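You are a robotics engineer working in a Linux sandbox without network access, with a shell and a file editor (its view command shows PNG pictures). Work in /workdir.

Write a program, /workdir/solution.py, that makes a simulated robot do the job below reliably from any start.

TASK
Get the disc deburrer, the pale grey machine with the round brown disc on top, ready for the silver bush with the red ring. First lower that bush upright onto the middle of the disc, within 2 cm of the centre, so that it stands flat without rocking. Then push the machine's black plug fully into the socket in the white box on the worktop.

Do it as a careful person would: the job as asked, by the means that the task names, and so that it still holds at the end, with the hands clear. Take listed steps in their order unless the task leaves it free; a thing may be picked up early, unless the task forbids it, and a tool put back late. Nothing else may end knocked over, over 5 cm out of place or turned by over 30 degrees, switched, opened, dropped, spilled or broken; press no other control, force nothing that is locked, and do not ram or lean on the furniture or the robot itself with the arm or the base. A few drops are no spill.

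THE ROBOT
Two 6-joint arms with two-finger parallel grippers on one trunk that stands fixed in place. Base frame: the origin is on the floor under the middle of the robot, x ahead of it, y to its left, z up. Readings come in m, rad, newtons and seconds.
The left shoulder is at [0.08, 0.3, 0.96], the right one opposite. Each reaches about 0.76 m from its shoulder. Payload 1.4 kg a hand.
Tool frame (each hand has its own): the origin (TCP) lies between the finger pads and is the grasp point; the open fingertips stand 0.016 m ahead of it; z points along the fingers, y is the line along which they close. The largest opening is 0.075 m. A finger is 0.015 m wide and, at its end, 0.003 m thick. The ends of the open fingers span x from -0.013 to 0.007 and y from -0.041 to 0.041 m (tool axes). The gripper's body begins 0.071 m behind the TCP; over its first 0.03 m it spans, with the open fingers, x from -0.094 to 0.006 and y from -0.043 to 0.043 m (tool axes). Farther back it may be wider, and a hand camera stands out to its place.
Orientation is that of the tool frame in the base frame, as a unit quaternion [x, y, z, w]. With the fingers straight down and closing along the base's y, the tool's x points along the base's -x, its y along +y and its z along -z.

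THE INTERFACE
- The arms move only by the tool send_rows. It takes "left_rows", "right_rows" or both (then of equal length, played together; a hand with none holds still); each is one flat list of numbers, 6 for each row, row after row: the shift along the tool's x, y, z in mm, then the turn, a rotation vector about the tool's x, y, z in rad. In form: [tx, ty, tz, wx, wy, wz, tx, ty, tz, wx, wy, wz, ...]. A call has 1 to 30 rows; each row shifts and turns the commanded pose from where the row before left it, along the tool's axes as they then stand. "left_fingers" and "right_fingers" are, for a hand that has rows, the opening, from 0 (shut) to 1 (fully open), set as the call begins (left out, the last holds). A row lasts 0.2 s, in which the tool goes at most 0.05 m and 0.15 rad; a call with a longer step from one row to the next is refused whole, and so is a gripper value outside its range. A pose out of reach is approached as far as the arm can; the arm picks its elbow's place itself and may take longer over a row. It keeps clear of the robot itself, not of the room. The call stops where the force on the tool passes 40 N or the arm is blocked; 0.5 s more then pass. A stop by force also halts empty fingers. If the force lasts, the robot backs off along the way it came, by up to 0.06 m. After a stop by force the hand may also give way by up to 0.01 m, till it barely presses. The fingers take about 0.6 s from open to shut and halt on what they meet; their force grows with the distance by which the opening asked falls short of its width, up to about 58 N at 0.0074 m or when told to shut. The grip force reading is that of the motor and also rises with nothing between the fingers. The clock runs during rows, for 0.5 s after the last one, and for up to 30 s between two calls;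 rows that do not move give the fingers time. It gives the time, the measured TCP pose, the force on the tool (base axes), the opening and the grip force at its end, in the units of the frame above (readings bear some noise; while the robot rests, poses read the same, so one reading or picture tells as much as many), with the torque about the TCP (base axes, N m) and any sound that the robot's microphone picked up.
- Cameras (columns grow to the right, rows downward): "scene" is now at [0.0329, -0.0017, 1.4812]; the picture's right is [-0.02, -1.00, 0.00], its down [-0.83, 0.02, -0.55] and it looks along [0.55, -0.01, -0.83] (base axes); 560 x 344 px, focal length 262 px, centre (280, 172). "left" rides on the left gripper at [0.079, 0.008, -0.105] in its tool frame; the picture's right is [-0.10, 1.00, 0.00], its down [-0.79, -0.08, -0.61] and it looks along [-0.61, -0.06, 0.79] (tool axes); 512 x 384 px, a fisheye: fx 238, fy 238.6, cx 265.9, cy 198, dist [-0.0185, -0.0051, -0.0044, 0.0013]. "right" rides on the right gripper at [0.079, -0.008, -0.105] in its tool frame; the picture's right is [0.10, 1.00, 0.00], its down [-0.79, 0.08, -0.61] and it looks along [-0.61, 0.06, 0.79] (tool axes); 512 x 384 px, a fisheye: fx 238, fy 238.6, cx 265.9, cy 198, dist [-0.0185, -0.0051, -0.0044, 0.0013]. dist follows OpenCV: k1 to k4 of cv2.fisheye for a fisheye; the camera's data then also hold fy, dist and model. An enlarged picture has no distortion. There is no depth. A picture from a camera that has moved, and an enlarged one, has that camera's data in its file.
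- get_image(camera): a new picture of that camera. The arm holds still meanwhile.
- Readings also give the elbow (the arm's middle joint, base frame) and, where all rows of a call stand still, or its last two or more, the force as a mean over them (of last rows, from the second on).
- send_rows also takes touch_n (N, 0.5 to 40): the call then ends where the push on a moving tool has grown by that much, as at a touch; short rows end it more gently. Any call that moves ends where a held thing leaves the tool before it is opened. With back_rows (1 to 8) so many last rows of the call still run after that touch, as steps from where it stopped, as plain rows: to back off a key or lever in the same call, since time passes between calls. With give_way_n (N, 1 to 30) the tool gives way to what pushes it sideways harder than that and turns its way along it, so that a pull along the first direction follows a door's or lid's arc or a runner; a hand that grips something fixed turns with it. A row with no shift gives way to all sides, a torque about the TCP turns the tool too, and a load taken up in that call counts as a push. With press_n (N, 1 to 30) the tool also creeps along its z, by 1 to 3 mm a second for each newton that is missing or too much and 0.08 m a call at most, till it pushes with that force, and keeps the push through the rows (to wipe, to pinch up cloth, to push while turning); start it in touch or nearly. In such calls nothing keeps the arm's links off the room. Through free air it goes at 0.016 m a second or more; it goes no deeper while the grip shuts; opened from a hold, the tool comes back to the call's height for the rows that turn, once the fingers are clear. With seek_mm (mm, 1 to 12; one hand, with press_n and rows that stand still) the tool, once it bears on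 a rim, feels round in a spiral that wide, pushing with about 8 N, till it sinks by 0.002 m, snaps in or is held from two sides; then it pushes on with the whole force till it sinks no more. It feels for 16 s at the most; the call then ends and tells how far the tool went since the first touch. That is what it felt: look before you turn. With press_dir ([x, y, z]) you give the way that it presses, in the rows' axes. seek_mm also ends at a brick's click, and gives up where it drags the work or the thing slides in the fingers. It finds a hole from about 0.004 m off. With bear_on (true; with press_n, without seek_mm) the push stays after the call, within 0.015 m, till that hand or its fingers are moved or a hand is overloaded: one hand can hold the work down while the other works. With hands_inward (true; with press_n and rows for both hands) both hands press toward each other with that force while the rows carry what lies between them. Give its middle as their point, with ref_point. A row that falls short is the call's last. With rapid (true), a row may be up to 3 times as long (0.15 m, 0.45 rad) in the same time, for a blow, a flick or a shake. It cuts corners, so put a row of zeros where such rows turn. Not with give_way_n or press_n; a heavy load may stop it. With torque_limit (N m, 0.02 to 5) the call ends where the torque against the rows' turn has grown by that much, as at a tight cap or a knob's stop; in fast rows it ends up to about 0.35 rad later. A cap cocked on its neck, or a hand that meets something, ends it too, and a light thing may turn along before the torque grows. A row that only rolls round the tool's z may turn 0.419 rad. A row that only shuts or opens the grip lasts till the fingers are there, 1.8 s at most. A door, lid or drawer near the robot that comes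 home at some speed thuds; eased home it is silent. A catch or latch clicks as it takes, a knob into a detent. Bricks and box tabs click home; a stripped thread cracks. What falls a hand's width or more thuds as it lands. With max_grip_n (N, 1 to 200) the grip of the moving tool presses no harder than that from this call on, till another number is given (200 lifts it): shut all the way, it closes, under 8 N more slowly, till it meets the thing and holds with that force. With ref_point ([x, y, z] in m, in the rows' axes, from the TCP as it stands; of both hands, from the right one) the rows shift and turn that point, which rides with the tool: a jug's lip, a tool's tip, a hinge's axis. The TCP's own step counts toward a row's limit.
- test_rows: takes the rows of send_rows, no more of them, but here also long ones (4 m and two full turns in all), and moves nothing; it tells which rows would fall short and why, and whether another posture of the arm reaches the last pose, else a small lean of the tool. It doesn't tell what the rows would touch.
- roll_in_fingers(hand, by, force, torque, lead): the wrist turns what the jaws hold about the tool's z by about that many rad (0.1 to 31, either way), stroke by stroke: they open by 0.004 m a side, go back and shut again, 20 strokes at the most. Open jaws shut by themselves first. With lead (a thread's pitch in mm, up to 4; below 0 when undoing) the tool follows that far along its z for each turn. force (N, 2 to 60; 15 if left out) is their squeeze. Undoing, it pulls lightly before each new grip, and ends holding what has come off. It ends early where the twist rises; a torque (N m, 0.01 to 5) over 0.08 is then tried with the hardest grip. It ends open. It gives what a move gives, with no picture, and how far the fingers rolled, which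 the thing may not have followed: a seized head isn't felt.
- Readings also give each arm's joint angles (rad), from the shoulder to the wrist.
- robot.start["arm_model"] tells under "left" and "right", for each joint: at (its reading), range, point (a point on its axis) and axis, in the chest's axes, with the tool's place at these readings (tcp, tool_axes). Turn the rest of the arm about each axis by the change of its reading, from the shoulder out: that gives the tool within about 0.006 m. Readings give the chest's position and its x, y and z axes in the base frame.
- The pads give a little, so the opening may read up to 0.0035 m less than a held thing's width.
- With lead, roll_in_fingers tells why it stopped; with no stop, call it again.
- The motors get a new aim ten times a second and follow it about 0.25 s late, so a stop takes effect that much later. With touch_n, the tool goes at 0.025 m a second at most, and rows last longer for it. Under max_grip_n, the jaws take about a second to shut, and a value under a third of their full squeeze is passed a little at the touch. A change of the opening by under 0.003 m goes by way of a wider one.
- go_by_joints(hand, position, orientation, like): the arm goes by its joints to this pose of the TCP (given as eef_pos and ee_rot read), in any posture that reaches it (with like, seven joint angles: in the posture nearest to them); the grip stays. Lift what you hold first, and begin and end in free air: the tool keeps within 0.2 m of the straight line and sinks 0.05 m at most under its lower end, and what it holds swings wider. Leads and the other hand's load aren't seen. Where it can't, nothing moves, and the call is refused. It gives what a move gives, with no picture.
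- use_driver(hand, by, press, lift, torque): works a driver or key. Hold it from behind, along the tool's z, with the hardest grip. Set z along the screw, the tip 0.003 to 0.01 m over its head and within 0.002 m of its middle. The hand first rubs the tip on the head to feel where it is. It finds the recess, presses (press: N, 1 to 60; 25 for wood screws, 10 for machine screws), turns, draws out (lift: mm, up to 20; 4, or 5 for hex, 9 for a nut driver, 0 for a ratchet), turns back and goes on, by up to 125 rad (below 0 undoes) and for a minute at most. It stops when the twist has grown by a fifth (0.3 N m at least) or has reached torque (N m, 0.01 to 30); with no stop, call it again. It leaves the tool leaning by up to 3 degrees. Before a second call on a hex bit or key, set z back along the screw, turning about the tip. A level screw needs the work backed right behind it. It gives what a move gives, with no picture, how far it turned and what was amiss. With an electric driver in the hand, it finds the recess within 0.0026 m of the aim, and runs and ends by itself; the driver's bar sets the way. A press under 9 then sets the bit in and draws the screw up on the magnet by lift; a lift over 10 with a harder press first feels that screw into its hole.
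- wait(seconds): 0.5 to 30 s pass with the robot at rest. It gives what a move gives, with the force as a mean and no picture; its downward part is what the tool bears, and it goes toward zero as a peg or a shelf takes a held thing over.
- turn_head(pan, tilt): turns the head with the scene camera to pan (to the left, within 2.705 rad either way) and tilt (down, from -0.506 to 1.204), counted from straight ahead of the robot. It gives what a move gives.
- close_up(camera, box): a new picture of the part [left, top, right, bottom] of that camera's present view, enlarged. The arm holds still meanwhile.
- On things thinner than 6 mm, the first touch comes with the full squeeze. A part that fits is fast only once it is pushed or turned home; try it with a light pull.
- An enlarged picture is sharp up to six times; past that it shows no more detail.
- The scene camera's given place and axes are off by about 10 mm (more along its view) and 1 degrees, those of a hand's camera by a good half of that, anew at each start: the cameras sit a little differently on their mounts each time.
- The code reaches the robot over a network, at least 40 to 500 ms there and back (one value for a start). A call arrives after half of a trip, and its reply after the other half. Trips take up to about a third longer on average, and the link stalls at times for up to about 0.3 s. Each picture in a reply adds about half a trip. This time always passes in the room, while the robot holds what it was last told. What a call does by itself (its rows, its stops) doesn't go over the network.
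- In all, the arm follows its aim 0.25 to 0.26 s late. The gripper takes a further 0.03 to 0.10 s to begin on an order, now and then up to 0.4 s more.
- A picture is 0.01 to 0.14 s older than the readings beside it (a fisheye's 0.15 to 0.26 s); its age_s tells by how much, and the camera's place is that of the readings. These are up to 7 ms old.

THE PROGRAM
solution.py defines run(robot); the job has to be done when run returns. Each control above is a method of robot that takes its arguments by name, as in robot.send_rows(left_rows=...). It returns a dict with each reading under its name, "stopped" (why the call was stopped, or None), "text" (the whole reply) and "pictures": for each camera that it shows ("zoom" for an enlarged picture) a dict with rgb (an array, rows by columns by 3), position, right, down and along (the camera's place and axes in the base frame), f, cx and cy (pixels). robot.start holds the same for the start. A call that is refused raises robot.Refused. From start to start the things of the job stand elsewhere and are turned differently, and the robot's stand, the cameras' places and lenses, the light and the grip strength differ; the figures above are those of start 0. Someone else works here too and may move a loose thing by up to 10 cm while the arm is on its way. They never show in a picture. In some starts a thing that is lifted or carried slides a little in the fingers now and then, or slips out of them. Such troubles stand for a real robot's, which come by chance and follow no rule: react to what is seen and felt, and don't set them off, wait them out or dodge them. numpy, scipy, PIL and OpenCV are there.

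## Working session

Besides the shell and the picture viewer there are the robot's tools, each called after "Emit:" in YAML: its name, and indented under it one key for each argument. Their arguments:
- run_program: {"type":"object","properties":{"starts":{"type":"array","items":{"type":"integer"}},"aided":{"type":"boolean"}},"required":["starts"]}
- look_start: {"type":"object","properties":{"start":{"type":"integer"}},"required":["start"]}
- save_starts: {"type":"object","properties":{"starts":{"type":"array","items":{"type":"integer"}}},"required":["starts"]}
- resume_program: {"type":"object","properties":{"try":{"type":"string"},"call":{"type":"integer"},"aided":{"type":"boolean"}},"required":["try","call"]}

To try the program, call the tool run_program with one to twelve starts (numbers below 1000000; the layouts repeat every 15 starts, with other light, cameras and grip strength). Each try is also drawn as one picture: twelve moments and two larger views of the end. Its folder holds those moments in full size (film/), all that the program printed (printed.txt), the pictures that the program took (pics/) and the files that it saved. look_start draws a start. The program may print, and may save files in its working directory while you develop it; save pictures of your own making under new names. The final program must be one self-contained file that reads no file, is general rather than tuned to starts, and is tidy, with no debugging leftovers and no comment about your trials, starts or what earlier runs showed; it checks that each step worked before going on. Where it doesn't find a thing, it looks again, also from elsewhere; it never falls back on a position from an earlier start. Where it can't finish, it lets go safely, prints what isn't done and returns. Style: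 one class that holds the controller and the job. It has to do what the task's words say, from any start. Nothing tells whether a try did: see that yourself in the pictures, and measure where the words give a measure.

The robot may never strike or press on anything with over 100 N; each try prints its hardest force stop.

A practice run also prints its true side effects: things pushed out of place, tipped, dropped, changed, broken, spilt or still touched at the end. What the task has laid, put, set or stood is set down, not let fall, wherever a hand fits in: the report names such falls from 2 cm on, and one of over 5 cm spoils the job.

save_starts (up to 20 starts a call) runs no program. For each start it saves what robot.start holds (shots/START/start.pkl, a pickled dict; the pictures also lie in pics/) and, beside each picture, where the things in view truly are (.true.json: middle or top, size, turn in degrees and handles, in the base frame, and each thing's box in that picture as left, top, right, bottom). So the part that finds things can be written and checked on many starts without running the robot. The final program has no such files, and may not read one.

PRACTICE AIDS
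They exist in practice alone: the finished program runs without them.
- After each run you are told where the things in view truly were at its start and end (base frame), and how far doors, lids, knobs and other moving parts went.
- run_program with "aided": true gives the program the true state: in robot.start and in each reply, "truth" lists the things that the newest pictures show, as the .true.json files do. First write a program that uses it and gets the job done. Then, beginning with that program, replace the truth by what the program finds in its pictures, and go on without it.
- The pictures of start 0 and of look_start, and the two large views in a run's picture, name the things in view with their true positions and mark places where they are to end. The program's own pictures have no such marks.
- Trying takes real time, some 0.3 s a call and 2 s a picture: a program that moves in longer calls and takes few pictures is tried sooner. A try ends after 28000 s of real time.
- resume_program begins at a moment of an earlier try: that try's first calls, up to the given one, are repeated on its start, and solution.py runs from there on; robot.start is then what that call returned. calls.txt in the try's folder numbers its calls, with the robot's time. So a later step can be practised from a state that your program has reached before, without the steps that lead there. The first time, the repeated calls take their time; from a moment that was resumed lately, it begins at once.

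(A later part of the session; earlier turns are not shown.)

```bash
cd /workdir; R=runs/003_start0; ls -R $R; cat $R/calls.txt; cut -c1-400 $R/printed.txt | head -150
```

```text
runs/003_start0:
calls.txt
film
film.png
pics
printed.txt
solution.py

runs/003_start0/film:
00_0s.png
01_0s.png
02_2s.png
03_2s.png
04_2s.png
05_2s.png
06_7s.png
07_7s.png
08_7s.png
09_7s.png
10_9s.png
11_9s.png

runs/003_start0/pics:
000_left.json
000_left.png
000_right.json
000_right.png
000_scene.json
000_scene.png
002_scene.json
002_scene.png
003_zoom.json
003_zoom.png
004_zoom.json
004_zoom.png
005_zoom.json
005_zoom.png
006_zoom.json
006_zoom.png
011_left.json
011_left.png
012_zoom.json
012_zoom.png
013_right.json
013_right.png
014_zoom.json
014_zoom.png
1 1.3 s turn_head
2 1.6 s get_image
3 2.0 s close_up
4 2.4 s close_up
5 2.8 s close_up
6 3.2 s close_up
7 4.9 s send_rows
8 5.9 s send_rows
9 7.5 s send_rows
10 7.8 s get_image
11 8.2 s close_up
12 8.6 s get_image
13 8.9 s close_up
time_s: 1.3
left_eef_pos: [0.397, 0.3002, 0.8849]
left_ee_rot: [0.001, 1.0, -0.004, 0.0]
left_ft_force: [-0.4, 0.0, 0.3]
left_wrist_torque: [-0.02, -0.04, 0.01]
left_gripper_width: 0.075
left_gripper_force: 0.0
left_joint angles: [-0.003, 0.466, 0.0, 1.628, 1.047, 1.562, -0.005]
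left_elbow: [0.1989, 0.3, 1.196]
right_eef_pos: [0.3964, -0.3015, 0.8844]
right_ee_rot: [0.0, 1.0, 0.001, 0.0]
right_ft_force: [-0.4, -0.8, 0.2]
right_wrist_torque: [0.01, 0.01, -0.03]
right_gripper_width: 0.075
right_gripper_force: 0.0
right_joint angles: [-0.005, 0.466, 0.0, 1.63, 1.045, 1.569, -0.005]
right_elbow: [0.199, -0.301, 1.1962]
chest position: [-0.0001, -0.0002, 0.9599]
chest axes: [[1.0, 0.0, 0.0], [0.0, 1.0, 0.0], [0.0, 0.0, 1.0]]
head pan, tilt: [-0.002, 0.799]
dict_keys(['stopped', 'text', 'time_s', 'left_eef_pos', 'left_ee_rot', 'left_ft_force', 'left_wrist_torque', 'left_gripper_width', 'left_gripper_force', 'left_joint angles', 'left_elbow', 'right_eef_pos', 'right_ee_rot', 'right_ft_force', 'right_wrist_torque', 'right_gripper_width', 'right_gripper_force', 'right_joint angles', 'right_elbow', 'chest position', 'chest axes', 'head pan, tilt', 'truth
5.73 times; it has an f, cx and cy of its own
{'position': array([ 4.5200e-02, -2.0000e-04,  1.4971e+00]), 'right': array([-0.0015, -1.    ,  0.    ]), 'down': array([-0.7166,  0.0011, -0.6975]), 'along': array([ 0.6975, -0.001 , -0.7166]), 'f': 1502.8, 'cx': 532.3, 'cy': 11.5, 'age_s': 0.096, 'rgb': (344, 560, 3)}
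5.73 times; it has an f, cx and cy of its own
{'position': array([ 4.5200e-02, -2.0000e-04,  1.4971e+00]), 'right': array([-0.0015, -1.    ,  0.    ]), 'down': array([-0.7166,  0.0011, -0.6975]), 'along': array([ 0.6975, -0.001 , -0.7166]), 'f': 1502.8, 'cx': 285.7, 'cy': 217.9, 'age_s': 0.105, 'rgb': (344, 560, 3)}
5.73 times; it has an f, cx and cy of its own
{'position': array([ 4.5200e-02, -2.0000e-04,  1.4971e+00]), 'right': array([-0.0015, -1.    ,  0.    ]), 'down': array([-0.7166,  0.0011, -0.6975]), 'along': array([ 0.6975, -0.001 , -0.7166]), 'f': 1502.8, 'cx': 73.6, 'cy': 172.0, 'age_s': 0.094, 'rgb': (344, 560, 3)}
5.73 times; it has an f, cx and cy of its own
{'position': array([ 4.5200e-02, -2.0000e-04,  1.4971e+00]), 'right': array([-0.0015, -1.    ,  0.    ]), 'down': array([-0.7166,  0.0011, -0.6975]), 'along': array([ 0.6975, -0.001 , -0.7166]), 'f': 1502.8, 'cx': 4.8, 'cy': 80.3, 'age_s': 0.114, 'rgb': (344, 560, 3)}
time_s: 4.9
left_eef_pos: [0.3964, 0.3004, 1.0092]
left_ee_rot: [0.0, 1.0, -0.004, 0.0]
left_ft_force: [-5.1, -0.6, -2.5]
left_wrist_torque: [0.03, -0.01, 0.05]
left_gripper_width: 0.075
left_gripper_force: 0.1
left_joint angles: [-0.005, 0.443, 0.0, 1.166, 1.532, 1.562, -0.005]
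left_elbow: [0.1931, 0.301, 1.1991]
left hand out of reach, approached as far as the arm can: row 4 (row 4: joint 4 at its end (1 is at the shoulder); short by 0.036 m and 0.0 rad)
right_eef_pos: [0.3958, -0.3017, 1.0069]
right_ee_rot: [0.0, 1.0, 0.001, -0.003]
right_ft_force: [-1.7, -0.2, -2.4]
right_wrist_torque: [-0.02, -0.02, 0.0]
right_gripper_width: 0.075
right_gripper_force: 0.1
right_joint angles: [-0.005, 0.445, 0.0, 1.171, 1.531, 1.569, -0.005]
right_elbow: [0.1939, -0.3009, 1.1979]
right hand out of reach, approached as far as the arm can: row 4 (row 4: joint 4 at its end (1 is at the shoulder); short by 0.034 m and 0.0 rad)
left joints allow a turn about the tool's z of: [2.094, -2.094]
right joints allow a turn about the tool's z of: [2.094, -2.094]
chest position: [-0.0001, -0.0002, 0.9599]
chest axes: [[1.0, 0.0, 0.0], [0.0, 1.0, 0.0], [0.0, 0.0, 1.0]]
head pan, tilt: [-0.002, 0.799]
dict_keys(['stopped', 'text', 'time_s', 'left_eef_pos', 'left_ee_rot', 'left_ft_force', 'left_wrist_torque', 'left_gripper_width', 'left_gripper_force', 'left_joint angles', 'left_elbow', 'left hand out of reach, approached as far as the arm can', 'right_eef_pos', 'right_ee_rot', 'right_ft_force', 'right_wrist_torque', 'right_gripper_width', 'right_gripper_force', 'right_joint angles', 'right_elbo
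time_s: 5.9
left_eef_pos: [0.4036, 0.2878, 1.0085]
left_ee_rot: [0.0, 1.0, -0.004, 0.005]
left_ft_force: [-9.4, 1.9, -5.0]
left_wrist_torque: [-0.02, 0.01, -0.02]
left_gripper_width: 0.075
left_gripper_force: 0.0
left_joint angles: [0.028, 0.466, 0.0, 1.133, 1.532, 1.562, 0.028]
left_elbow: [0.198, 0.2961, 1.1962]
left hand out of reach, approached as far as the arm can: row 1 (row 1: joint 4 at its end (1 is at the shoulder); short by 0.01 m and 0.0 rad)
right_eef_pos: [0.4029, -0.2957, 1.0093]
right_ee_rot: [-0.002, 1.0, 0.001, 0.007]
right_ft_force: [2.1, -1.0, 0.9]
right_wrist_torque: [0.01, 0.05, 0.0]
right_gripper_width: 0.075
right_gripper_force: 0.0
right_joint angles: [0.01, 0.461, 0.0, 1.136, 1.532, 1.569, 0.007]
right_elbow: [0.1968, -0.299, 1.197]
right hand out of reach, approached as far as the arm can: row 1 (row 1: joint 4 at its end (1 is at the shoulder); short by 0.023 m and 0.0 rad)
left joints allow a turn about the tool's z of: [2.094, -2.094]
right joints allow a turn about the tool's z of: [2.094, -2.094]
chest position: [-0.0001, -0.0002, 0.9599]
chest axes: [[1.0, 0.0, 0.0], [0.0, 1.0, 0.0], [0.0, 0.0, 1.0]]
head pan, tilt: [-0.002, 0.799]
[{'name': 'red-ringed short bush', 'centre': [0.512, 0.123, 0.899], 'size': [0.035, 0.035, 0.057], 'yaw': 118.0, 'tilt': 0, 'foot_top_z': [0.87, 0.927]}, {'name': 'abrasive disc', 'centre': [0.597, 0.0, 0.961], 'moves': 'turns', 'axis': [0.0, 0.0, 1.0], 'pivot': [0.597, 0.0, 0.955], 'now': 0.0, 'shut_open': [0.0, 360.0]}, {'name': 'disc deburrer plug', 'centre': [0.632, -0.117, 0.891], 'size': [0.
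time_s: 7.5
left_eef_pos: [0.4069, 0.2874, 0.9281]
left_ee_rot: [0.0, 1.0, -0.005, 0.005]
left_ft_force: [2.8, 1.0, 1.3]
left_wrist_torque: [0.01, 0.04, -0.03]
left_gripper_width: 0.075
left_gripper_force: 0.1
left_joint angles: [0.028, 0.463, 0.0, 1.459, 1.21, 1.562, 0.028]
left_elbow: [0.198, 0.2961, 1.1962]
right_eef_pos: [0.4035, -0.295, 0.9275]
right_ee_rot: [-0.002, 1.0, 0.001, 0.004]
right_ft_force: [4.9, 0.1, 2.4]
right_wrist_torque: [-0.03, 0.03, 0.02]
right_gripper_width: 0.075
right_gripper_force: 0.1
right_joint angles: [0.012, 0.454, 0.0, 1.475, 1.208, 1.569, 0.009]
right_elbow: [0.196, -0.2978, 1.197]
left joints allow a turn about the tool's z of: [2.094, -2.094]
right joints allow a turn about the tool's z of: [2.094, -2.094]
chest position: [-0.0001, -0.0002, 0.9599]
chest axes: [[1.0, 0.0, 0.0], [0.0, 1.0, 0.0], [0.0, 0.0, 1.0]]
head pan, tilt: [-0.002, 0.799]
{'position': array([0.3268, 0.2961, 1.0332]), 'right': array([ 0.0991,  0.995 , -0.0086]), 'down': array([ 0.7802, -0.0724,  0.6213]), 'along': array([ 0.6176, -0.0683, -0.7835]), 'f': 607.3, 'cx': 258.9, 'cy': 445.7, 'age_s': 0.209, 'rgb': (512, 512, 3)}
{'position': array([ 0.3228, -0.3019,  1.0316]), 'right': array([-0.1002,  0.995 ,  0.0015]), 'down': array([0.783 , 0.0779, 0.6171]), 'along': array([ 0.6138,  0.063 , -0.7869]), 'f': 607.3, 'cx': 258.9, 'cy': 445.7, 'age_s': 0.207, 'rgb': (512, 512, 3)}
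```

View /workdir/runs/003_start0/film.png

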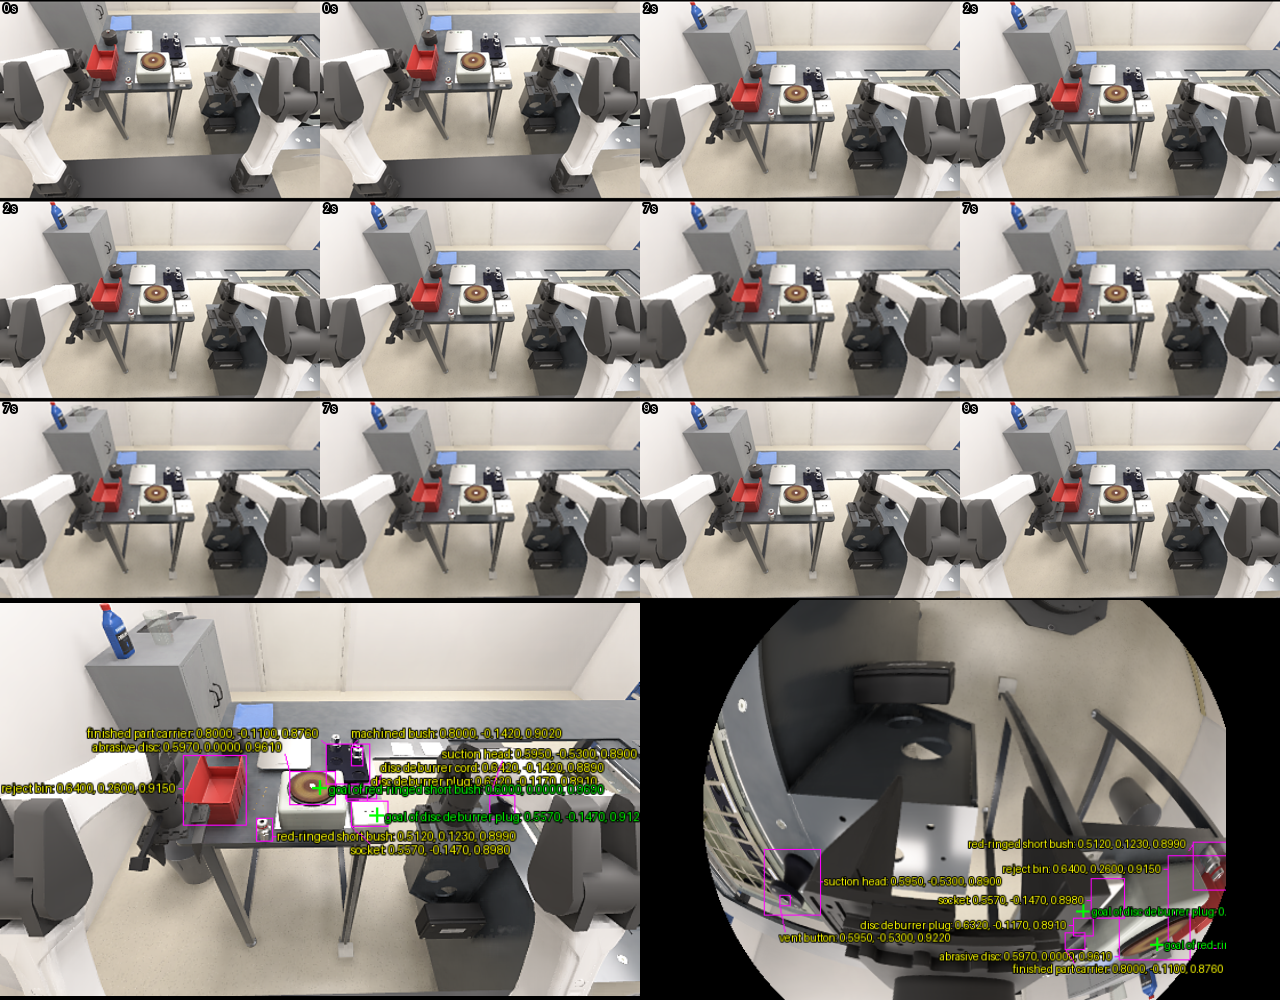

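```bash
cd /workdir; cat > dev/tile.py <<'EOF'
import sys
from PIL import Image
out=sys.argv[1]; cols=int(sys.argv[2]); sc=float(sys.argv[3]); fs=sys.argv[4:]
ims=[Image.open(f).convert('RGB') for f in fs]
ims=[i.resize((int(i.width*sc),int(i.height*sc)),Image.BICUBIC) if sc!=1 else i for i in ims]
w=max(i.width for i in ims); h=max(i.height for i in ims)
rows=(len(ims)+cols-1)//cols
W=Image.new('RGB',(w*cols,h*rows))
from PIL import ImageDraw
for k,i in enumerate(ims):
    ImageDraw.Draw(i).text((3,3),'/'.join(fs[k].split('/')[-3:]).replace('/pics',''),fill=(255,255,0))
    W.paste(i,((k%cols)*w,(k//cols)*h))
W.save(out)
EOF
R=runs/003_start0/pics; python3 dev/tile.py dev/t.png 2 1.4 $R/003_zoom.png $R/004_zoom.png $R/005_zoom.png $R/006_zoom.png
```

```text
(no output)
```

View /workdir/dev/t.png

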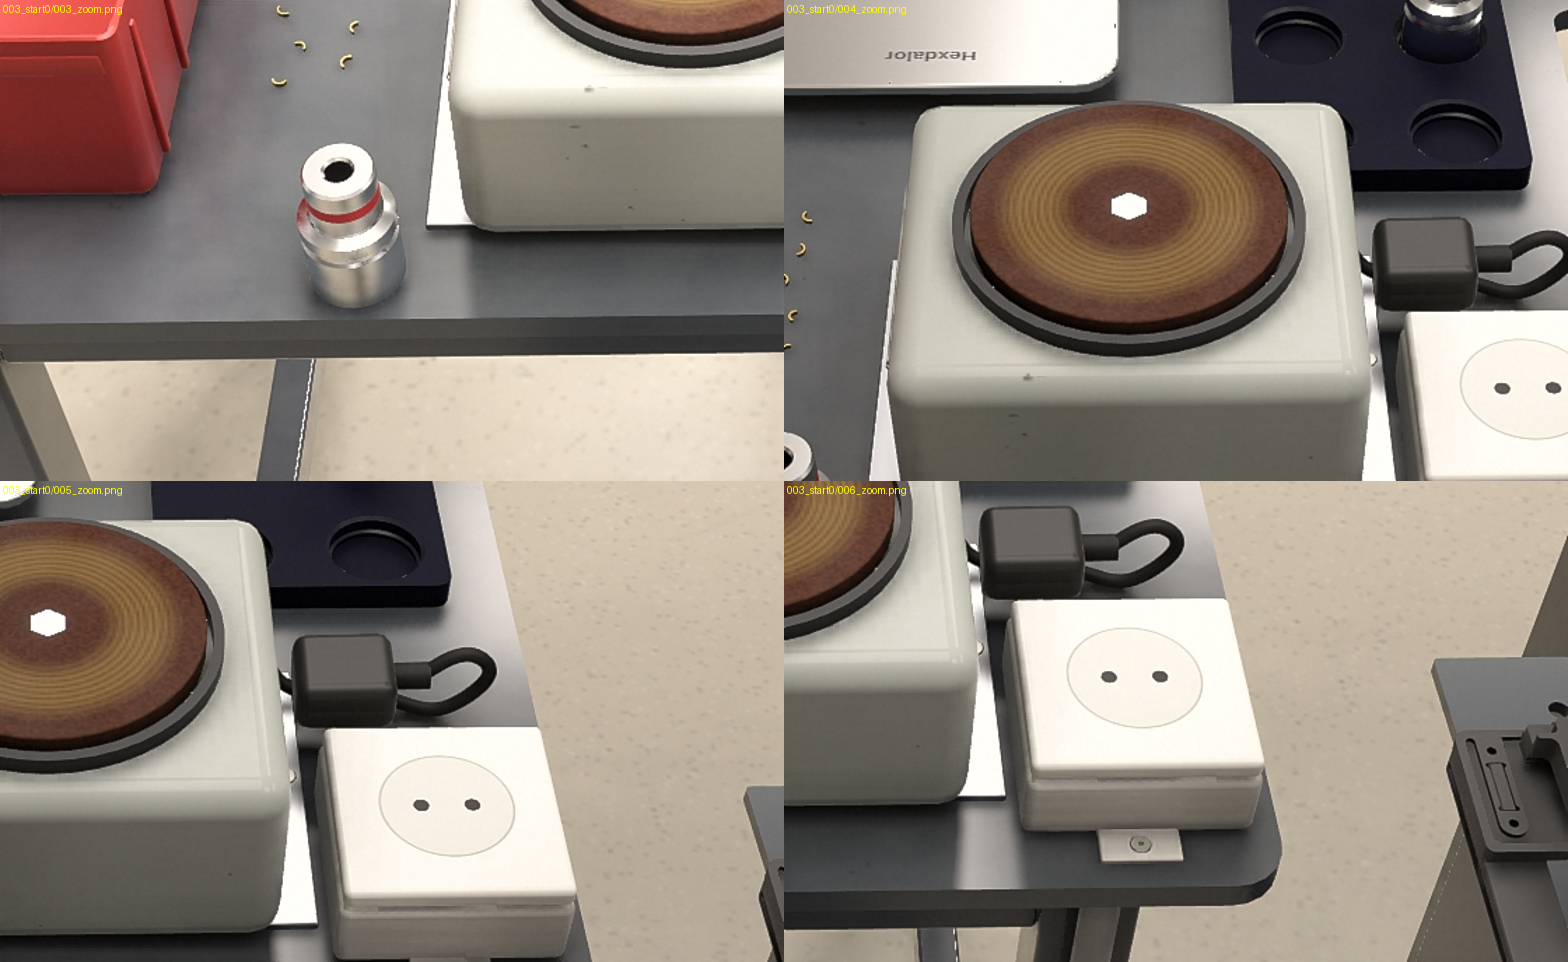

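```bash
cd /workdir; cat > solution.py <<'EOF'
import numpy as np, pickle

def proj(p, X):
    d=np.array(X)-p['position']
    return p['cx']+p['f']*(d@p['right'])/(d@p['along']), p['cy']+p['f']*(d@p['down'])/(d@p['along'])

def run(robot):
    T={t['name']:t for t in robot.start['truth']}
    D=np.array(T['abrasive disc']['centre'])
    r=robot.turn_head(pan=float(np.arctan2(D[1]-0.03,D[0])),tilt=0.78)
    r=robot.get_image(camera='scene')
    p=r['pictures']['scene']
    out={'truth':T,'scene':p}
    for n in ['red-ringed short bush','abrasive disc','disc deburrer plug']:
        c=np.array(T[n]['centre'])
        if 'plug' in n: c=(c+T['socket']['centre'])/2
        u,v=proj(p,c)
        r=robot.close_up(camera='scene',box=[int(u-45),int(v-28),int(u+45),int(v+28)])
        out[n]=r['pictures']['zoom']
    pickle.dump(out,open('out.pkl','wb'))
EOF
```

```text
(no output)
```

Emit:
run_program:
  starts: [1,2,3,4,5,6,7,8,9,10,11,12]
  aided: true

```text
start 1: the program ran to its end; ended at 4 s after 5 calls; force stops 0; side effects: none; picture: runs/004_start1/film.png
truly, at the start (base frame, m): red-ringed short bush middle [0.561, 0.149, 0.899], turned 23.0 degrees; abrasive disc middle [0.647, 0.0, 0.961], turned to 0.0 degrees (shut 0.0, open 360.0); disc deburrer plug middle [0.68, -0.16, 0.891], turned -9.0 degrees; socket middle [0.607, -0.147, 0.898], turned 90.0 degrees; reject bin middle [0.69, 0.26, 0.915], turned 90.0 degrees; disc deburrer cord middle [0.689, -0.145, 0.889]; suction head middle [0.645, -0.53, 0.89], turned 90.0 degrees; vent button middle [0.645, -0.53, 0.922], slid to -0.0 (shut 0.0, open 0.003)
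truly, at the end (base frame, m): red-ringed short bush middle [0.561, 0.149, 0.899], turned 23.0 degrees; abrasive disc middle [0.647, 0.0, 0.961], turned to 0.0 degrees (shut 0.0, open 360.0); disc deburrer plug middle [0.68, -0.16, 0.891], turned -9.0 degrees; socket middle [0.607, -0.147, 0.898], turned 90.0 degrees; reject bin middle [0.69, 0.26, 0.915], turned 90.0 degrees; disc deburrer cord middle [0.689, -0.145, 0.889]; suction head middle [0.645, -0.53, 0.89], turned 90.0 degrees; vent button middle [0.645, -0.53, 0.922], slid to -0.0 (shut 0.0, open 0.003)
truly, parts that move: abrasive disc turns from 0 (shut) to 360 (open) degrees: 0 at the start, 0 to 0 on the way, 0 at the end; vent button slides from 0 (shut) to 3 (open) mm: -0 at the start, -0 to -0 on the way, -0 at the end

start 2: the program ran to its end; ended at 2 s after 5 calls; force stops 0; side effects: none; picture: runs/004_start2/film.png
truly, at the start (base frame, m): red-ringed short bush middle [0.558, 0.12, 0.899], turned -127.0 degrees; abrasive disc middle [0.597, 0.0, 0.961], turned to 0.0 degrees (shut 0.0, open 360.0); disc deburrer plug middle [0.666, -0.14, 0.891], turned 35.0 degrees; socket middle [0.557, -0.147, 0.898], turned 90.0 degrees; reject bin middle [0.64, 0.26, 0.915], turned 90.0 degrees; suction head middle [0.595, -0.53, 0.89], turned 90.0 degrees; vent button middle [0.595, -0.53, 0.922], slid to -0.0 (shut 0.0, open 0.003); disc deburrer cord middle [0.667, -0.144, 0.888]; machined bush middle [0.8, -0.142, 0.902], turned 90.0 degrees; finished part carrier middle [0.8, -0.11, 0.876], turned 90.0 degrees
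truly, at the end (base frame, m): red-ringed short bush middle [0.558, 0.12, 0.899], turned -127.0 degrees; abrasive disc middle [0.597, 0.0, 0.961], turned to 0.0 degrees (shut 0.0, open 360.0); disc deburrer plug middle [0.666, -0.14, 0.891], turned 35.0 degrees; socket middle [0.557, -0.147, 0.898], turned 90.0 degrees; reject bin middle [0.64, 0.26, 0.915], turned 90.0 degrees; suction head middle [0.595, -0.53, 0.89], turned 90.0 degrees; vent button middle [0.595, -0.53, 0.922], slid to -0.0 (shut 0.0, open 0.003); disc deburrer cord middle [0.667, -0.144, 0.888]; machined bush middle [0.8, -0.142, 0.902], turned 90.0 degrees; finished part carrier middle [0.8, -0.11, 0.876], turned 90.0 degrees
truly, parts that move: abrasive disc turns from 0 (shut) to 360 (open) degrees: 0 at the start, 0 to 0 on the way, 0 at the end; vent button slides from 0 (shut) to 3 (open) mm: -0 at the start, -0 to -0 on the way, -0 at the end

start 3: the program ran to its end; ended at 3 s after 5 calls; force stops 0; side effects: none; picture: runs/004_start3/film.png
truly, at the start (base frame, m): red-ringed short bush middle [0.515, 0.207, 0.899], turned -164.0 degrees; abrasive disc middle [0.597, 0.05, 0.961], turned to 0.0 degrees (shut 0.0, open 360.0); disc deburrer plug middle [0.651, -0.085, 0.891], turned 25.0 degrees; socket middle [0.557, -0.097, 0.898], turned 90.0 degrees; reject bin middle [0.64, 0.31, 0.915], turned 90.0 degrees; suction head middle [0.595, -0.48, 0.89], turned 90.0 degrees; vent button middle [0.595, -0.48, 0.922], slid to -0.0 (shut 0.0, open 0.003); disc deburrer cord middle [0.653, -0.094, 0.887]; black nest plate middle [0.499, -0.687, 0.8], turned 90.0 degrees
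truly, at the end (base frame, m): red-ringed short bush middle [0.515, 0.207, 0.899], turned -164.0 degrees; abrasive disc middle [0.597, 0.05, 0.961], turned to 0.0 degrees (shut 0.0, open 360.0); disc deburrer plug middle [0.651, -0.085, 0.891], turned 25.0 degrees; socket middle [0.557, -0.097, 0.898], turned 90.0 degrees; reject bin middle [0.64, 0.31, 0.915], turned 90.0 degrees; suction head middle [0.595, -0.48, 0.89], turned 90.0 degrees; vent button middle [0.595, -0.48, 0.922], slid to -0.0 (shut 0.0, open 0.003); disc deburrer cord middle [0.653, -0.094, 0.887]; black nest plate middle [0.499, -0.687, 0.8], turned 90.0 degrees
truly, parts that move: abrasive disc turns from 0 (shut) to 360 (open) degrees: 0 at the start, 0 to 0 on the way, 0 at the end; vent button slides from 0 (shut) to 3 (open) mm: -0 at the start, -0 to -0 on the way, -0 at the end

start 4: the program ran to its end; ended at 3 s after 5 calls; force stops 0; side effects: none; picture: runs/004_start4/film.png
truly, at the start (base frame, m): red-ringed short bush middle [0.515, 0.197, 0.899], turned 65.0 degrees; abrasive disc middle [0.597, 0.05, 0.961], turned to 0.0 degrees (shut 0.0, open 360.0); disc deburrer plug middle [0.646, -0.088, 0.891], turned 89.0 degrees; socket middle [0.557, -0.097, 0.898], turned 90.0 degrees; reject bin middle [0.64, 0.31, 0.915], turned 90.0 degrees; suction head middle [0.595, -0.48, 0.89], turned 90.0 degrees; vent button middle [0.595, -0.48, 0.922], slid to -0.0 (shut 0.0, open 0.003); disc deburrer cord middle [0.66, -0.081, 0.886]; black nest plate middle [0.499, -0.687, 0.8], turned 90.0 degrees
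truly, at the end (base frame, m): red-ringed short bush middle [0.515, 0.197, 0.899], turned 65.0 degrees; abrasive disc middle [0.597, 0.05, 0.961], turned to 0.0 degrees (shut 0.0, open 360.0); disc deburrer plug middle [0.646, -0.088, 0.891], turned 89.0 degrees; socket middle [0.557, -0.097, 0.898], turned 90.0 degrees; reject bin middle [0.64, 0.31, 0.915], turned 90.0 degrees; suction head middle [0.595, -0.48, 0.89], turned 90.0 degrees; vent button middle [0.595, -0.48, 0.922], slid to -0.0 (shut 0.0, open 0.003); disc deburrer cord middle [0.66, -0.081, 0.886]; black nest plate middle [0.499, -0.687, 0.8], turned 90.0 degrees
truly, parts that move: abrasive disc turns from 0 (shut) to 360 (open) degrees: 0 at the start, 0 to 0 on the way, 0 at the end; vent button slides from 0 (shut) to 3 (open) mm: -0 at the start, -0 to -0 on the way, -0 at the end

start 5: the program ran to its end; ended at 4 s after 5 calls; force stops 0; side effects: none; picture: runs/004_start5/film.png
truly, at the start (base frame, m): red-ringed short bush middle [0.561, 0.119, 0.899], turned -80.0 degrees; abrasive disc middle [0.647, 0.0, 0.961], turned to 0.0 degrees (shut 0.0, open 360.0); disc deburrer plug middle [0.688, -0.166, 0.891], turned -129.0 degrees; socket middle [0.607, -0.147, 0.898], turned 90.0 degrees; reject bin middle [0.69, 0.26, 0.915], turned 90.0 degrees; disc deburrer cord middle [0.665, -0.113, 0.901]; suction head middle [0.645, -0.53, 0.89], turned 90.0 degrees; vent button middle [0.645, -0.53, 0.922], slid to -0.0 (shut 0.0, open 0.003)
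truly, at the end (base frame, m): red-ringed short bush middle [0.561, 0.119, 0.899], turned -80.0 degrees; abrasive disc middle [0.647, 0.0, 0.961], turned to 0.0 degrees (shut 0.0, open 360.0); disc deburrer plug middle [0.688, -0.166, 0.891], turned -129.0 degrees; socket middle [0.607, -0.147, 0.898], turned 90.0 degrees; reject bin middle [0.69, 0.26, 0.915], turned 90.0 degrees; disc deburrer cord middle [0.665, -0.113, 0.901]; suction head middle [0.645, -0.53, 0.89], turned 90.0 degrees; vent button middle [0.645, -0.53, 0.922], slid to -0.0 (shut 0.0, open 0.003)
truly, parts that move: abrasive disc turns from 0 (shut) to 360 (open) degrees: 0 at the start, 0 to 0 on the way, 0 at the end; vent button slides from 0 (shut) to 3 (open) mm: -0 at the start, -0 to -0 on the way, -0 at the end

start 6: the program ran to its end; ended at 4 s after 5 calls; force stops 0; side effects: none; picture: runs/004_start6/film.png
truly, at the start (base frame, m): red-ringed short bush middle [0.577, 0.139, 0.899], turned 96.0 degrees; abrasive disc middle [0.597, 0.0, 0.961], turned to 0.0 degrees (shut 0.0, open 360.0); disc deburrer plug middle [0.652, -0.14, 0.891], turned 154.0 degrees; socket middle [0.557, -0.147, 0.898], turned 90.0 degrees; reject bin middle [0.64, 0.26, 0.915], turned 90.0 degrees; suction head middle [0.595, -0.53, 0.89], turned 90.0 degrees; vent button middle [0.595, -0.53, 0.922], slid to -0.0 (shut 0.0, open 0.003); disc deburrer cord middle [0.656, -0.115, 0.887]; machined bush middle [0.8, -0.142, 0.902], turned 90.0 degrees; finished part carrier middle [0.8, -0.11, 0.876], turned 90.0 degrees
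truly, at the end (base frame, m): red-ringed short bush middle [0.577, 0.139, 0.899], turned 96.0 degrees; abrasive disc middle [0.597, 0.0, 0.961], turned to 0.0 degrees (shut 0.0, open 360.0); disc deburrer plug middle [0.652, -0.14, 0.891], turned 154.0 degrees; socket middle [0.557, -0.147, 0.898], turned 90.0 degrees; reject bin middle [0.64, 0.26, 0.915], turned 90.0 degrees; suction head middle [0.595, -0.53, 0.89], turned 90.0 degrees; vent button middle [0.595, -0.53, 0.922], slid to -0.0 (shut 0.0, open 0.003); disc deburrer cord middle [0.656, -0.115, 0.887]; machined bush middle [0.8, -0.142, 0.902], turned 90.0 degrees; finished part carrier middle [0.8, -0.11, 0.876], turned 90.0 degrees
truly, parts that move: abrasive disc turns from 0 (shut) to 360 (open) degrees: 0 at the start, 0 to 0 on the way, 0 at the end; vent button slides from 0 (shut) to 3 (open) mm: -0 at the start, -0 to -0 on the way, -0 at the end

start 7: the program ran to its end; ended at 3 s after 5 calls; force stops 0; side effects: none; picture: runs/004_start7/film.png
truly, at the start (base frame, m): red-ringed short bush middle [0.556, 0.136, 0.899], turned 160.0 degrees; abrasive disc middle [0.597, 0.0, 0.961], turned to 0.0 degrees (shut 0.0, open 360.0); disc deburrer plug middle [0.629, -0.163, 0.891], turned 12.0 degrees; socket middle [0.557, -0.147, 0.898], turned 90.0 degrees; reject bin middle [0.64, 0.26, 0.915], turned 90.0 degrees; suction head middle [0.595, -0.53, 0.89], turned 90.0 degrees; vent button middle [0.595, -0.53, 0.922], slid to -0.0 (shut 0.0, open 0.003); machined bush middle [0.8, -0.142, 0.902], turned 90.0 degrees; finished part carrier middle [0.8, -0.11, 0.876], turned 90.0 degrees
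truly, at the end (base frame, m): red-ringed short bush middle [0.556, 0.136, 0.899], turned 160.0 degrees; abrasive disc middle [0.597, 0.0, 0.961], turned to 0.0 degrees (shut 0.0, open 360.0); disc deburrer plug middle [0.629, -0.163, 0.891], turned 12.0 degrees; socket middle [0.557, -0.147, 0.898], turned 90.0 degrees; reject bin middle [0.64, 0.26, 0.915], turned 90.0 degrees; disc deburrer cord middle [0.645, -0.154, 0.886]; suction head middle [0.595, -0.53, 0.89], turned 90.0 degrees; vent button middle [0.595, -0.53, 0.922], slid to -0.0 (shut 0.0, open 0.003); machined bush middle [0.8, -0.142, 0.902], turned 90.0 degrees; finished part carrier middle [0.8, -0.11, 0.876], turned 90.0 degrees
truly, parts that move: abrasive disc turns from 0 (shut) to 360 (open) degrees: 0 at the start, 0 to 0 on the way, 0 at the end; vent button slides from 0 (shut) to 3 (open) mm: -0 at the start, -0 to -0 on the way, -0 at the end

start 8: the program ran to its end; ended at 3 s after 5 calls; force stops 0; side effects: none; picture: runs/004_start8/film.png
truly, at the start (base frame, m): red-ringed short bush middle [0.485, 0.13, 0.899], turned 33.0 degrees; abrasive disc middle [0.547, 0.0, 0.961], turned to 0.0 degrees (shut 0.0, open 360.0); disc deburrer plug middle [0.592, -0.152, 0.892], turned -133.0 degrees; socket middle [0.507, -0.147, 0.898], turned 90.0 degrees; disc deburrer cord middle [0.59, -0.129, 0.891]; suction head middle [0.545, -0.53, 0.89], turned 90.0 degrees; vent button middle [0.545, -0.53, 0.922], slid to -0.0 (shut 0.0, open 0.003); reject bin middle [0.59, 0.26, 0.915], turned 90.0 degrees; machined bush middle [0.75, -0.142, 0.902], turned 90.0 degrees; finished part carrier middle [0.75, -0.11, 0.876], turned 90.0 degrees; square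 cover plate middle [0.826, -0.31, 0.871], turned 86.0 degrees; square cover plate middle [0.828, -0.415, 0.871], turned 91.0 degrees; machined bush middle [0.818, -0.142, 0.902], turned 90.0 degrees
truly, at the end (base frame, m): red-ringed short bush middle [0.485, 0.13, 0.899], turned 33.0 degrees; abrasive disc middle [0.547, 0.0, 0.961], turned to 0.0 degrees (shut 0.0, open 360.0); disc deburrer plug middle [0.592, -0.152, 0.892], turned -133.0 degrees; socket middle [0.507, -0.147, 0.898], turned 90.0 degrees; disc deburrer cord middle [0.59, -0.129, 0.891]; suction head middle [0.545, -0.53, 0.89], turned 90.0 degrees; vent button middle [0.545, -0.53, 0.922], slid to -0.0 (shut 0.0, open 0.003); reject bin middle [0.59, 0.26, 0.915], turned 90.0 degrees; machined bush middle [0.75, -0.142, 0.902], turned 90.0 degrees; finished part carrier middle [0.75, -0.11, 0.876], turned 90.0 degrees; square cover plate middle [0.826, -0.31, 0.871], turned 86.0 degrees; square cover plate middle [0.828, -0.415, 0.871], turned 91.0 degrees; machined bush middle [0.818, -0.142, 0.902], turned 90.0 degrees
truly, parts that move: abrasive disc turns from 0 (shut) to 360 (open) degrees: 0 at the start, 0 to 0 on the way, 0 at the end; vent button slides from 0 (shut) to 3 (open) mm: -0 at the start, -0 to -0 on the way, -0 at the end

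start 9: the program ran to its end; ended at 2 s after 5 calls; force stops 0; side effects: none; picture: runs/004_start9/film.png
truly, at the start (base frame, m): red-ringed short bush middle [0.541, 0.029, 0.899], turned 176.0 degrees; abrasive disc middle [0.597, -0.1, 0.961], turned to 0.0 degrees (shut 0.0, open 360.0); disc deburrer plug middle [0.66, -0.245, 0.891], turned -27.0 degrees; socket middle [0.557, -0.247, 0.898], turned 90.0 degrees; disc deburrer cord middle [0.649, -0.238, 0.887]; reject bin middle [0.64, 0.16, 0.915], turned 90.0 degrees; suction head middle [0.595, -0.63, 0.89], turned 90.0 degrees; vent button middle [0.595, -0.63, 0.922], slid to -0.0 (shut 0.0, open 0.003); machined bush middle [0.8, -0.242, 0.902], turned 90.0 degrees; finished part carrier middle [0.8, -0.21, 0.876], turned 90.0 degrees
truly, at the end (base frame, m): red-ringed short bush middle [0.541, 0.029, 0.899], turned 176.0 degrees; abrasive disc middle [0.597, -0.1, 0.961], turned to 0.0 degrees (shut 0.0, open 360.0); disc deburrer plug middle [0.66, -0.245, 0.891], turned -27.0 degrees; socket middle [0.557, -0.247, 0.898], turned 90.0 degrees; disc deburrer cord middle [0.649, -0.238, 0.887]; reject bin middle [0.64, 0.16, 0.915], turned 90.0 degrees; suction head middle [0.595, -0.63, 0.89], turned 90.0 degrees; vent button middle [0.595, -0.63, 0.922], slid to -0.0 (shut 0.0, open 0.003); machined bush middle [0.8, -0.242, 0.902], turned 90.0 degrees; finished part carrier middle [0.8, -0.21, 0.876], turned 90.0 degrees
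truly, parts that move: abrasive disc turns from 0 (shut) to 360 (open) degrees: 0 at the start, 0 to 0 on the way, 0 at the end; vent button slides from 0 (shut) to 3 (open) mm: -0 at the start, -0 to -0 on the way, -0 at the end

start 10: the program ran to its end; ended at 3 s after 5 calls; force stops 0; side effects: none; picture: runs/004_start10/film.png
truly, at the start (base frame, m): red-ringed short bush middle [0.524, 0.077, 0.899], turned 143.0 degrees; abrasive disc middle [0.547, -0.05, 0.961], turned to 0.0 degrees (shut 0.0, open 360.0); disc deburrer plug middle [0.599, -0.232, 0.891], turned 114.0 degrees; socket middle [0.507, -0.197, 0.898], turned 90.0 degrees; disc deburrer cord middle [0.617, -0.189, 0.887]; reject bin middle [0.59, 0.21, 0.915], turned 90.0 degrees; suction head middle [0.545, -0.58, 0.89], turned 90.0 degrees; vent button middle [0.545, -0.58, 0.922], slid to -0.0 (shut 0.0, open 0.003); machined bush middle [0.75, -0.192, 0.902], turned 90.0 degrees; finished part carrier middle [0.75, -0.16, 0.876], turned 90.0 degrees; square cover plate middle [0.826, -0.36, 0.871], turned 86.0 degrees; machined bush middle [0.818, -0.192, 0.902], turned 90.0 degrees
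truly, at the end (base frame, m): red-ringed short bush middle [0.524, 0.077, 0.899], turned 143.0 degrees; abrasive disc middle [0.547, -0.05, 0.961], turned to 0.0 degrees (shut 0.0, open 360.0); disc deburrer plug middle [0.599, -0.232, 0.891], turned 114.0 degrees; socket middle [0.507, -0.197, 0.898], turned 90.0 degrees; disc deburrer cord middle [0.617, -0.189, 0.887]; reject bin middle [0.59, 0.21, 0.915], turned 90.0 degrees; suction head middle [0.545, -0.58, 0.89], turned 90.0 degrees; vent button middle [0.545, -0.58, 0.922], slid to -0.0 (shut 0.0, open 0.003); machined bush middle [0.75, -0.192, 0.902], turned 90.0 degrees; finished part carrier middle [0.75, -0.16, 0.876], turned 90.0 degrees; square cover plate middle [0.826, -0.36, 0.871], turned 86.0 degrees; machined bush middle [0.818, -0.192, 0.902], turned 90.0 degrees
truly, parts that move: abrasive disc turns from 0 (shut) to 360 (open) degrees: 0 at the start, 0 to 0 on the way, 0 at the end; vent button slides from 0 (shut) to 3 (open) mm: -0 at the start, -0 to -0 on the way, -0 at the end

start 11: the program ran to its end; ended at 4 s after 5 calls; force stops 0; side effects: none; picture: runs/004_start11/film.png
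truly, at the start (base frame, m): red-ringed short bush middle [0.511, 0.219, 0.899], turned 3.0 degrees; abrasive disc middle [0.597, 0.0, 0.961], turned to 0.0 degrees (shut 0.0, open 360.0); disc deburrer plug middle [0.666, -0.121, 0.891], turned -148.0 degrees; socket middle [0.557, -0.147, 0.898], turned 90.0 degrees; reject bin middle [0.64, 0.26, 0.915], turned 90.0 degrees; suction head middle [0.595, -0.53, 0.89], turned 90.0 degrees; disc deburrer cord middle [0.642, -0.119, 0.892]; vent button middle [0.595, -0.53, 0.922], slid to -0.0 (shut 0.0, open 0.003); machined bush middle [0.8, -0.142, 0.902], turned 90.0 degrees; finished part carrier middle [0.8, -0.11, 0.876], turned 90.0 degrees
truly, at the end (base frame, m): red-ringed short bush middle [0.511, 0.219, 0.899], turned 3.0 degrees; abrasive disc middle [0.597, 0.0, 0.961], turned to 0.0 degrees (shut 0.0, open 360.0); disc deburrer plug middle [0.666, -0.121, 0.891], turned -148.0 degrees; socket middle [0.557, -0.147, 0.898], turned 90.0 degrees; reject bin middle [0.64, 0.26, 0.915], turned 90.0 degrees; suction head middle [0.595, -0.53, 0.89], turned 90.0 degrees; disc deburrer cord middle [0.642, -0.119, 0.892]; vent button middle [0.595, -0.53, 0.922], slid to -0.0 (shut 0.0, open 0.003); machined bush middle [0.8, -0.142, 0.902], turned 90.0 degrees; finished part carrier middle [0.8, -0.11, 0.876], turned 90.0 degrees
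truly, parts that move: abrasive disc turns from 0 (shut) to 360 (open) degrees: 0 at the start, 0 to 0 on the way, 0 at the end; vent button slides from 0 (shut) to 3 (open) mm: -0 at the start, -0 to -0 on the way, -0 at the end

start 12: the program ran to its end; ended at 2 s after 5 calls; force stops 0; side effects: none; picture: runs/004_start12/film.png
truly, at the start (base frame, m): red-ringed short bush middle [0.524, 0.12, 0.899], turned -163.0 degrees; abrasive disc middle [0.597, 0.0, 0.961], turned to 0.0 degrees (shut 0.0, open 360.0); disc deburrer plug middle [0.671, -0.136, 0.891], turned 96.0 degrees; socket middle [0.557, -0.147, 0.898], turned 90.0 degrees; reject bin middle [0.64, 0.26, 0.915], turned 90.0 degrees; suction head middle [0.595, -0.53, 0.89], turned 90.0 degrees; vent button middle [0.595, -0.53, 0.922], slid to -0.0 (shut 0.0, open 0.003); machined bush middle [0.8, -0.142, 0.902], turned 90.0 degrees; finished part carrier middle [0.8, -0.11, 0.876], turned 90.0 degrees
truly, at the end (base frame, m): red-ringed short bush middle [0.524, 0.12, 0.899], turned -163.0 degrees; abrasive disc middle [0.597, 0.0, 0.961], turned to 0.0 degrees (shut 0.0, open 360.0); disc deburrer plug middle [0.671, -0.136, 0.891], turned 96.0 degrees; socket middle [0.557, -0.147, 0.898], turned 90.0 degrees; reject bin middle [0.64, 0.26, 0.915], turned 90.0 degrees; suction head middle [0.595, -0.53, 0.89], turned 90.0 degrees; vent button middle [0.595, -0.53, 0.922], slid to -0.0 (shut 0.0, open 0.003); disc deburrer cord middle [0.682, -0.124, 0.888]; machined bush middle [0.8, -0.142, 0.902], turned 90.0 degrees; finished part carrier middle [0.8, -0.11, 0.876], turned 90.0 degrees
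truly, parts that move: abrasive disc turns from 0 (shut) to 360 (open) degrees: 0 at the start, 0 to 0 on the way, 0 at the end; vent button slides from 0 (shut) to 3 (open) mm: -0 at the start, -0 to -0 on the way, -0 at the end
```

```bash
cd /workdir; ls runs/004_start1 runs/004_start1/pics; python3 dev/tile.py dev/t.png 3 1 $(for i in 1 2 3 4 5 6 7 8 9 10 11 12; do ls runs/004_start$i/pics/*zoom.png | tail -1; done)
```

```text
runs/004_start1:
calls.txt
film
film.png
out.pkl
pics
printed.txt
solution.py

runs/004_start1/pics:
000_left.json
000_left.png
000_right.json
000_right.png
000_scene.json
000_scene.png
002_scene.json
002_scene.png
003_zoom.json
003_zoom.png
004_zoom.json
004_zoom.png
005_zoom.json
005_zoom.png
```

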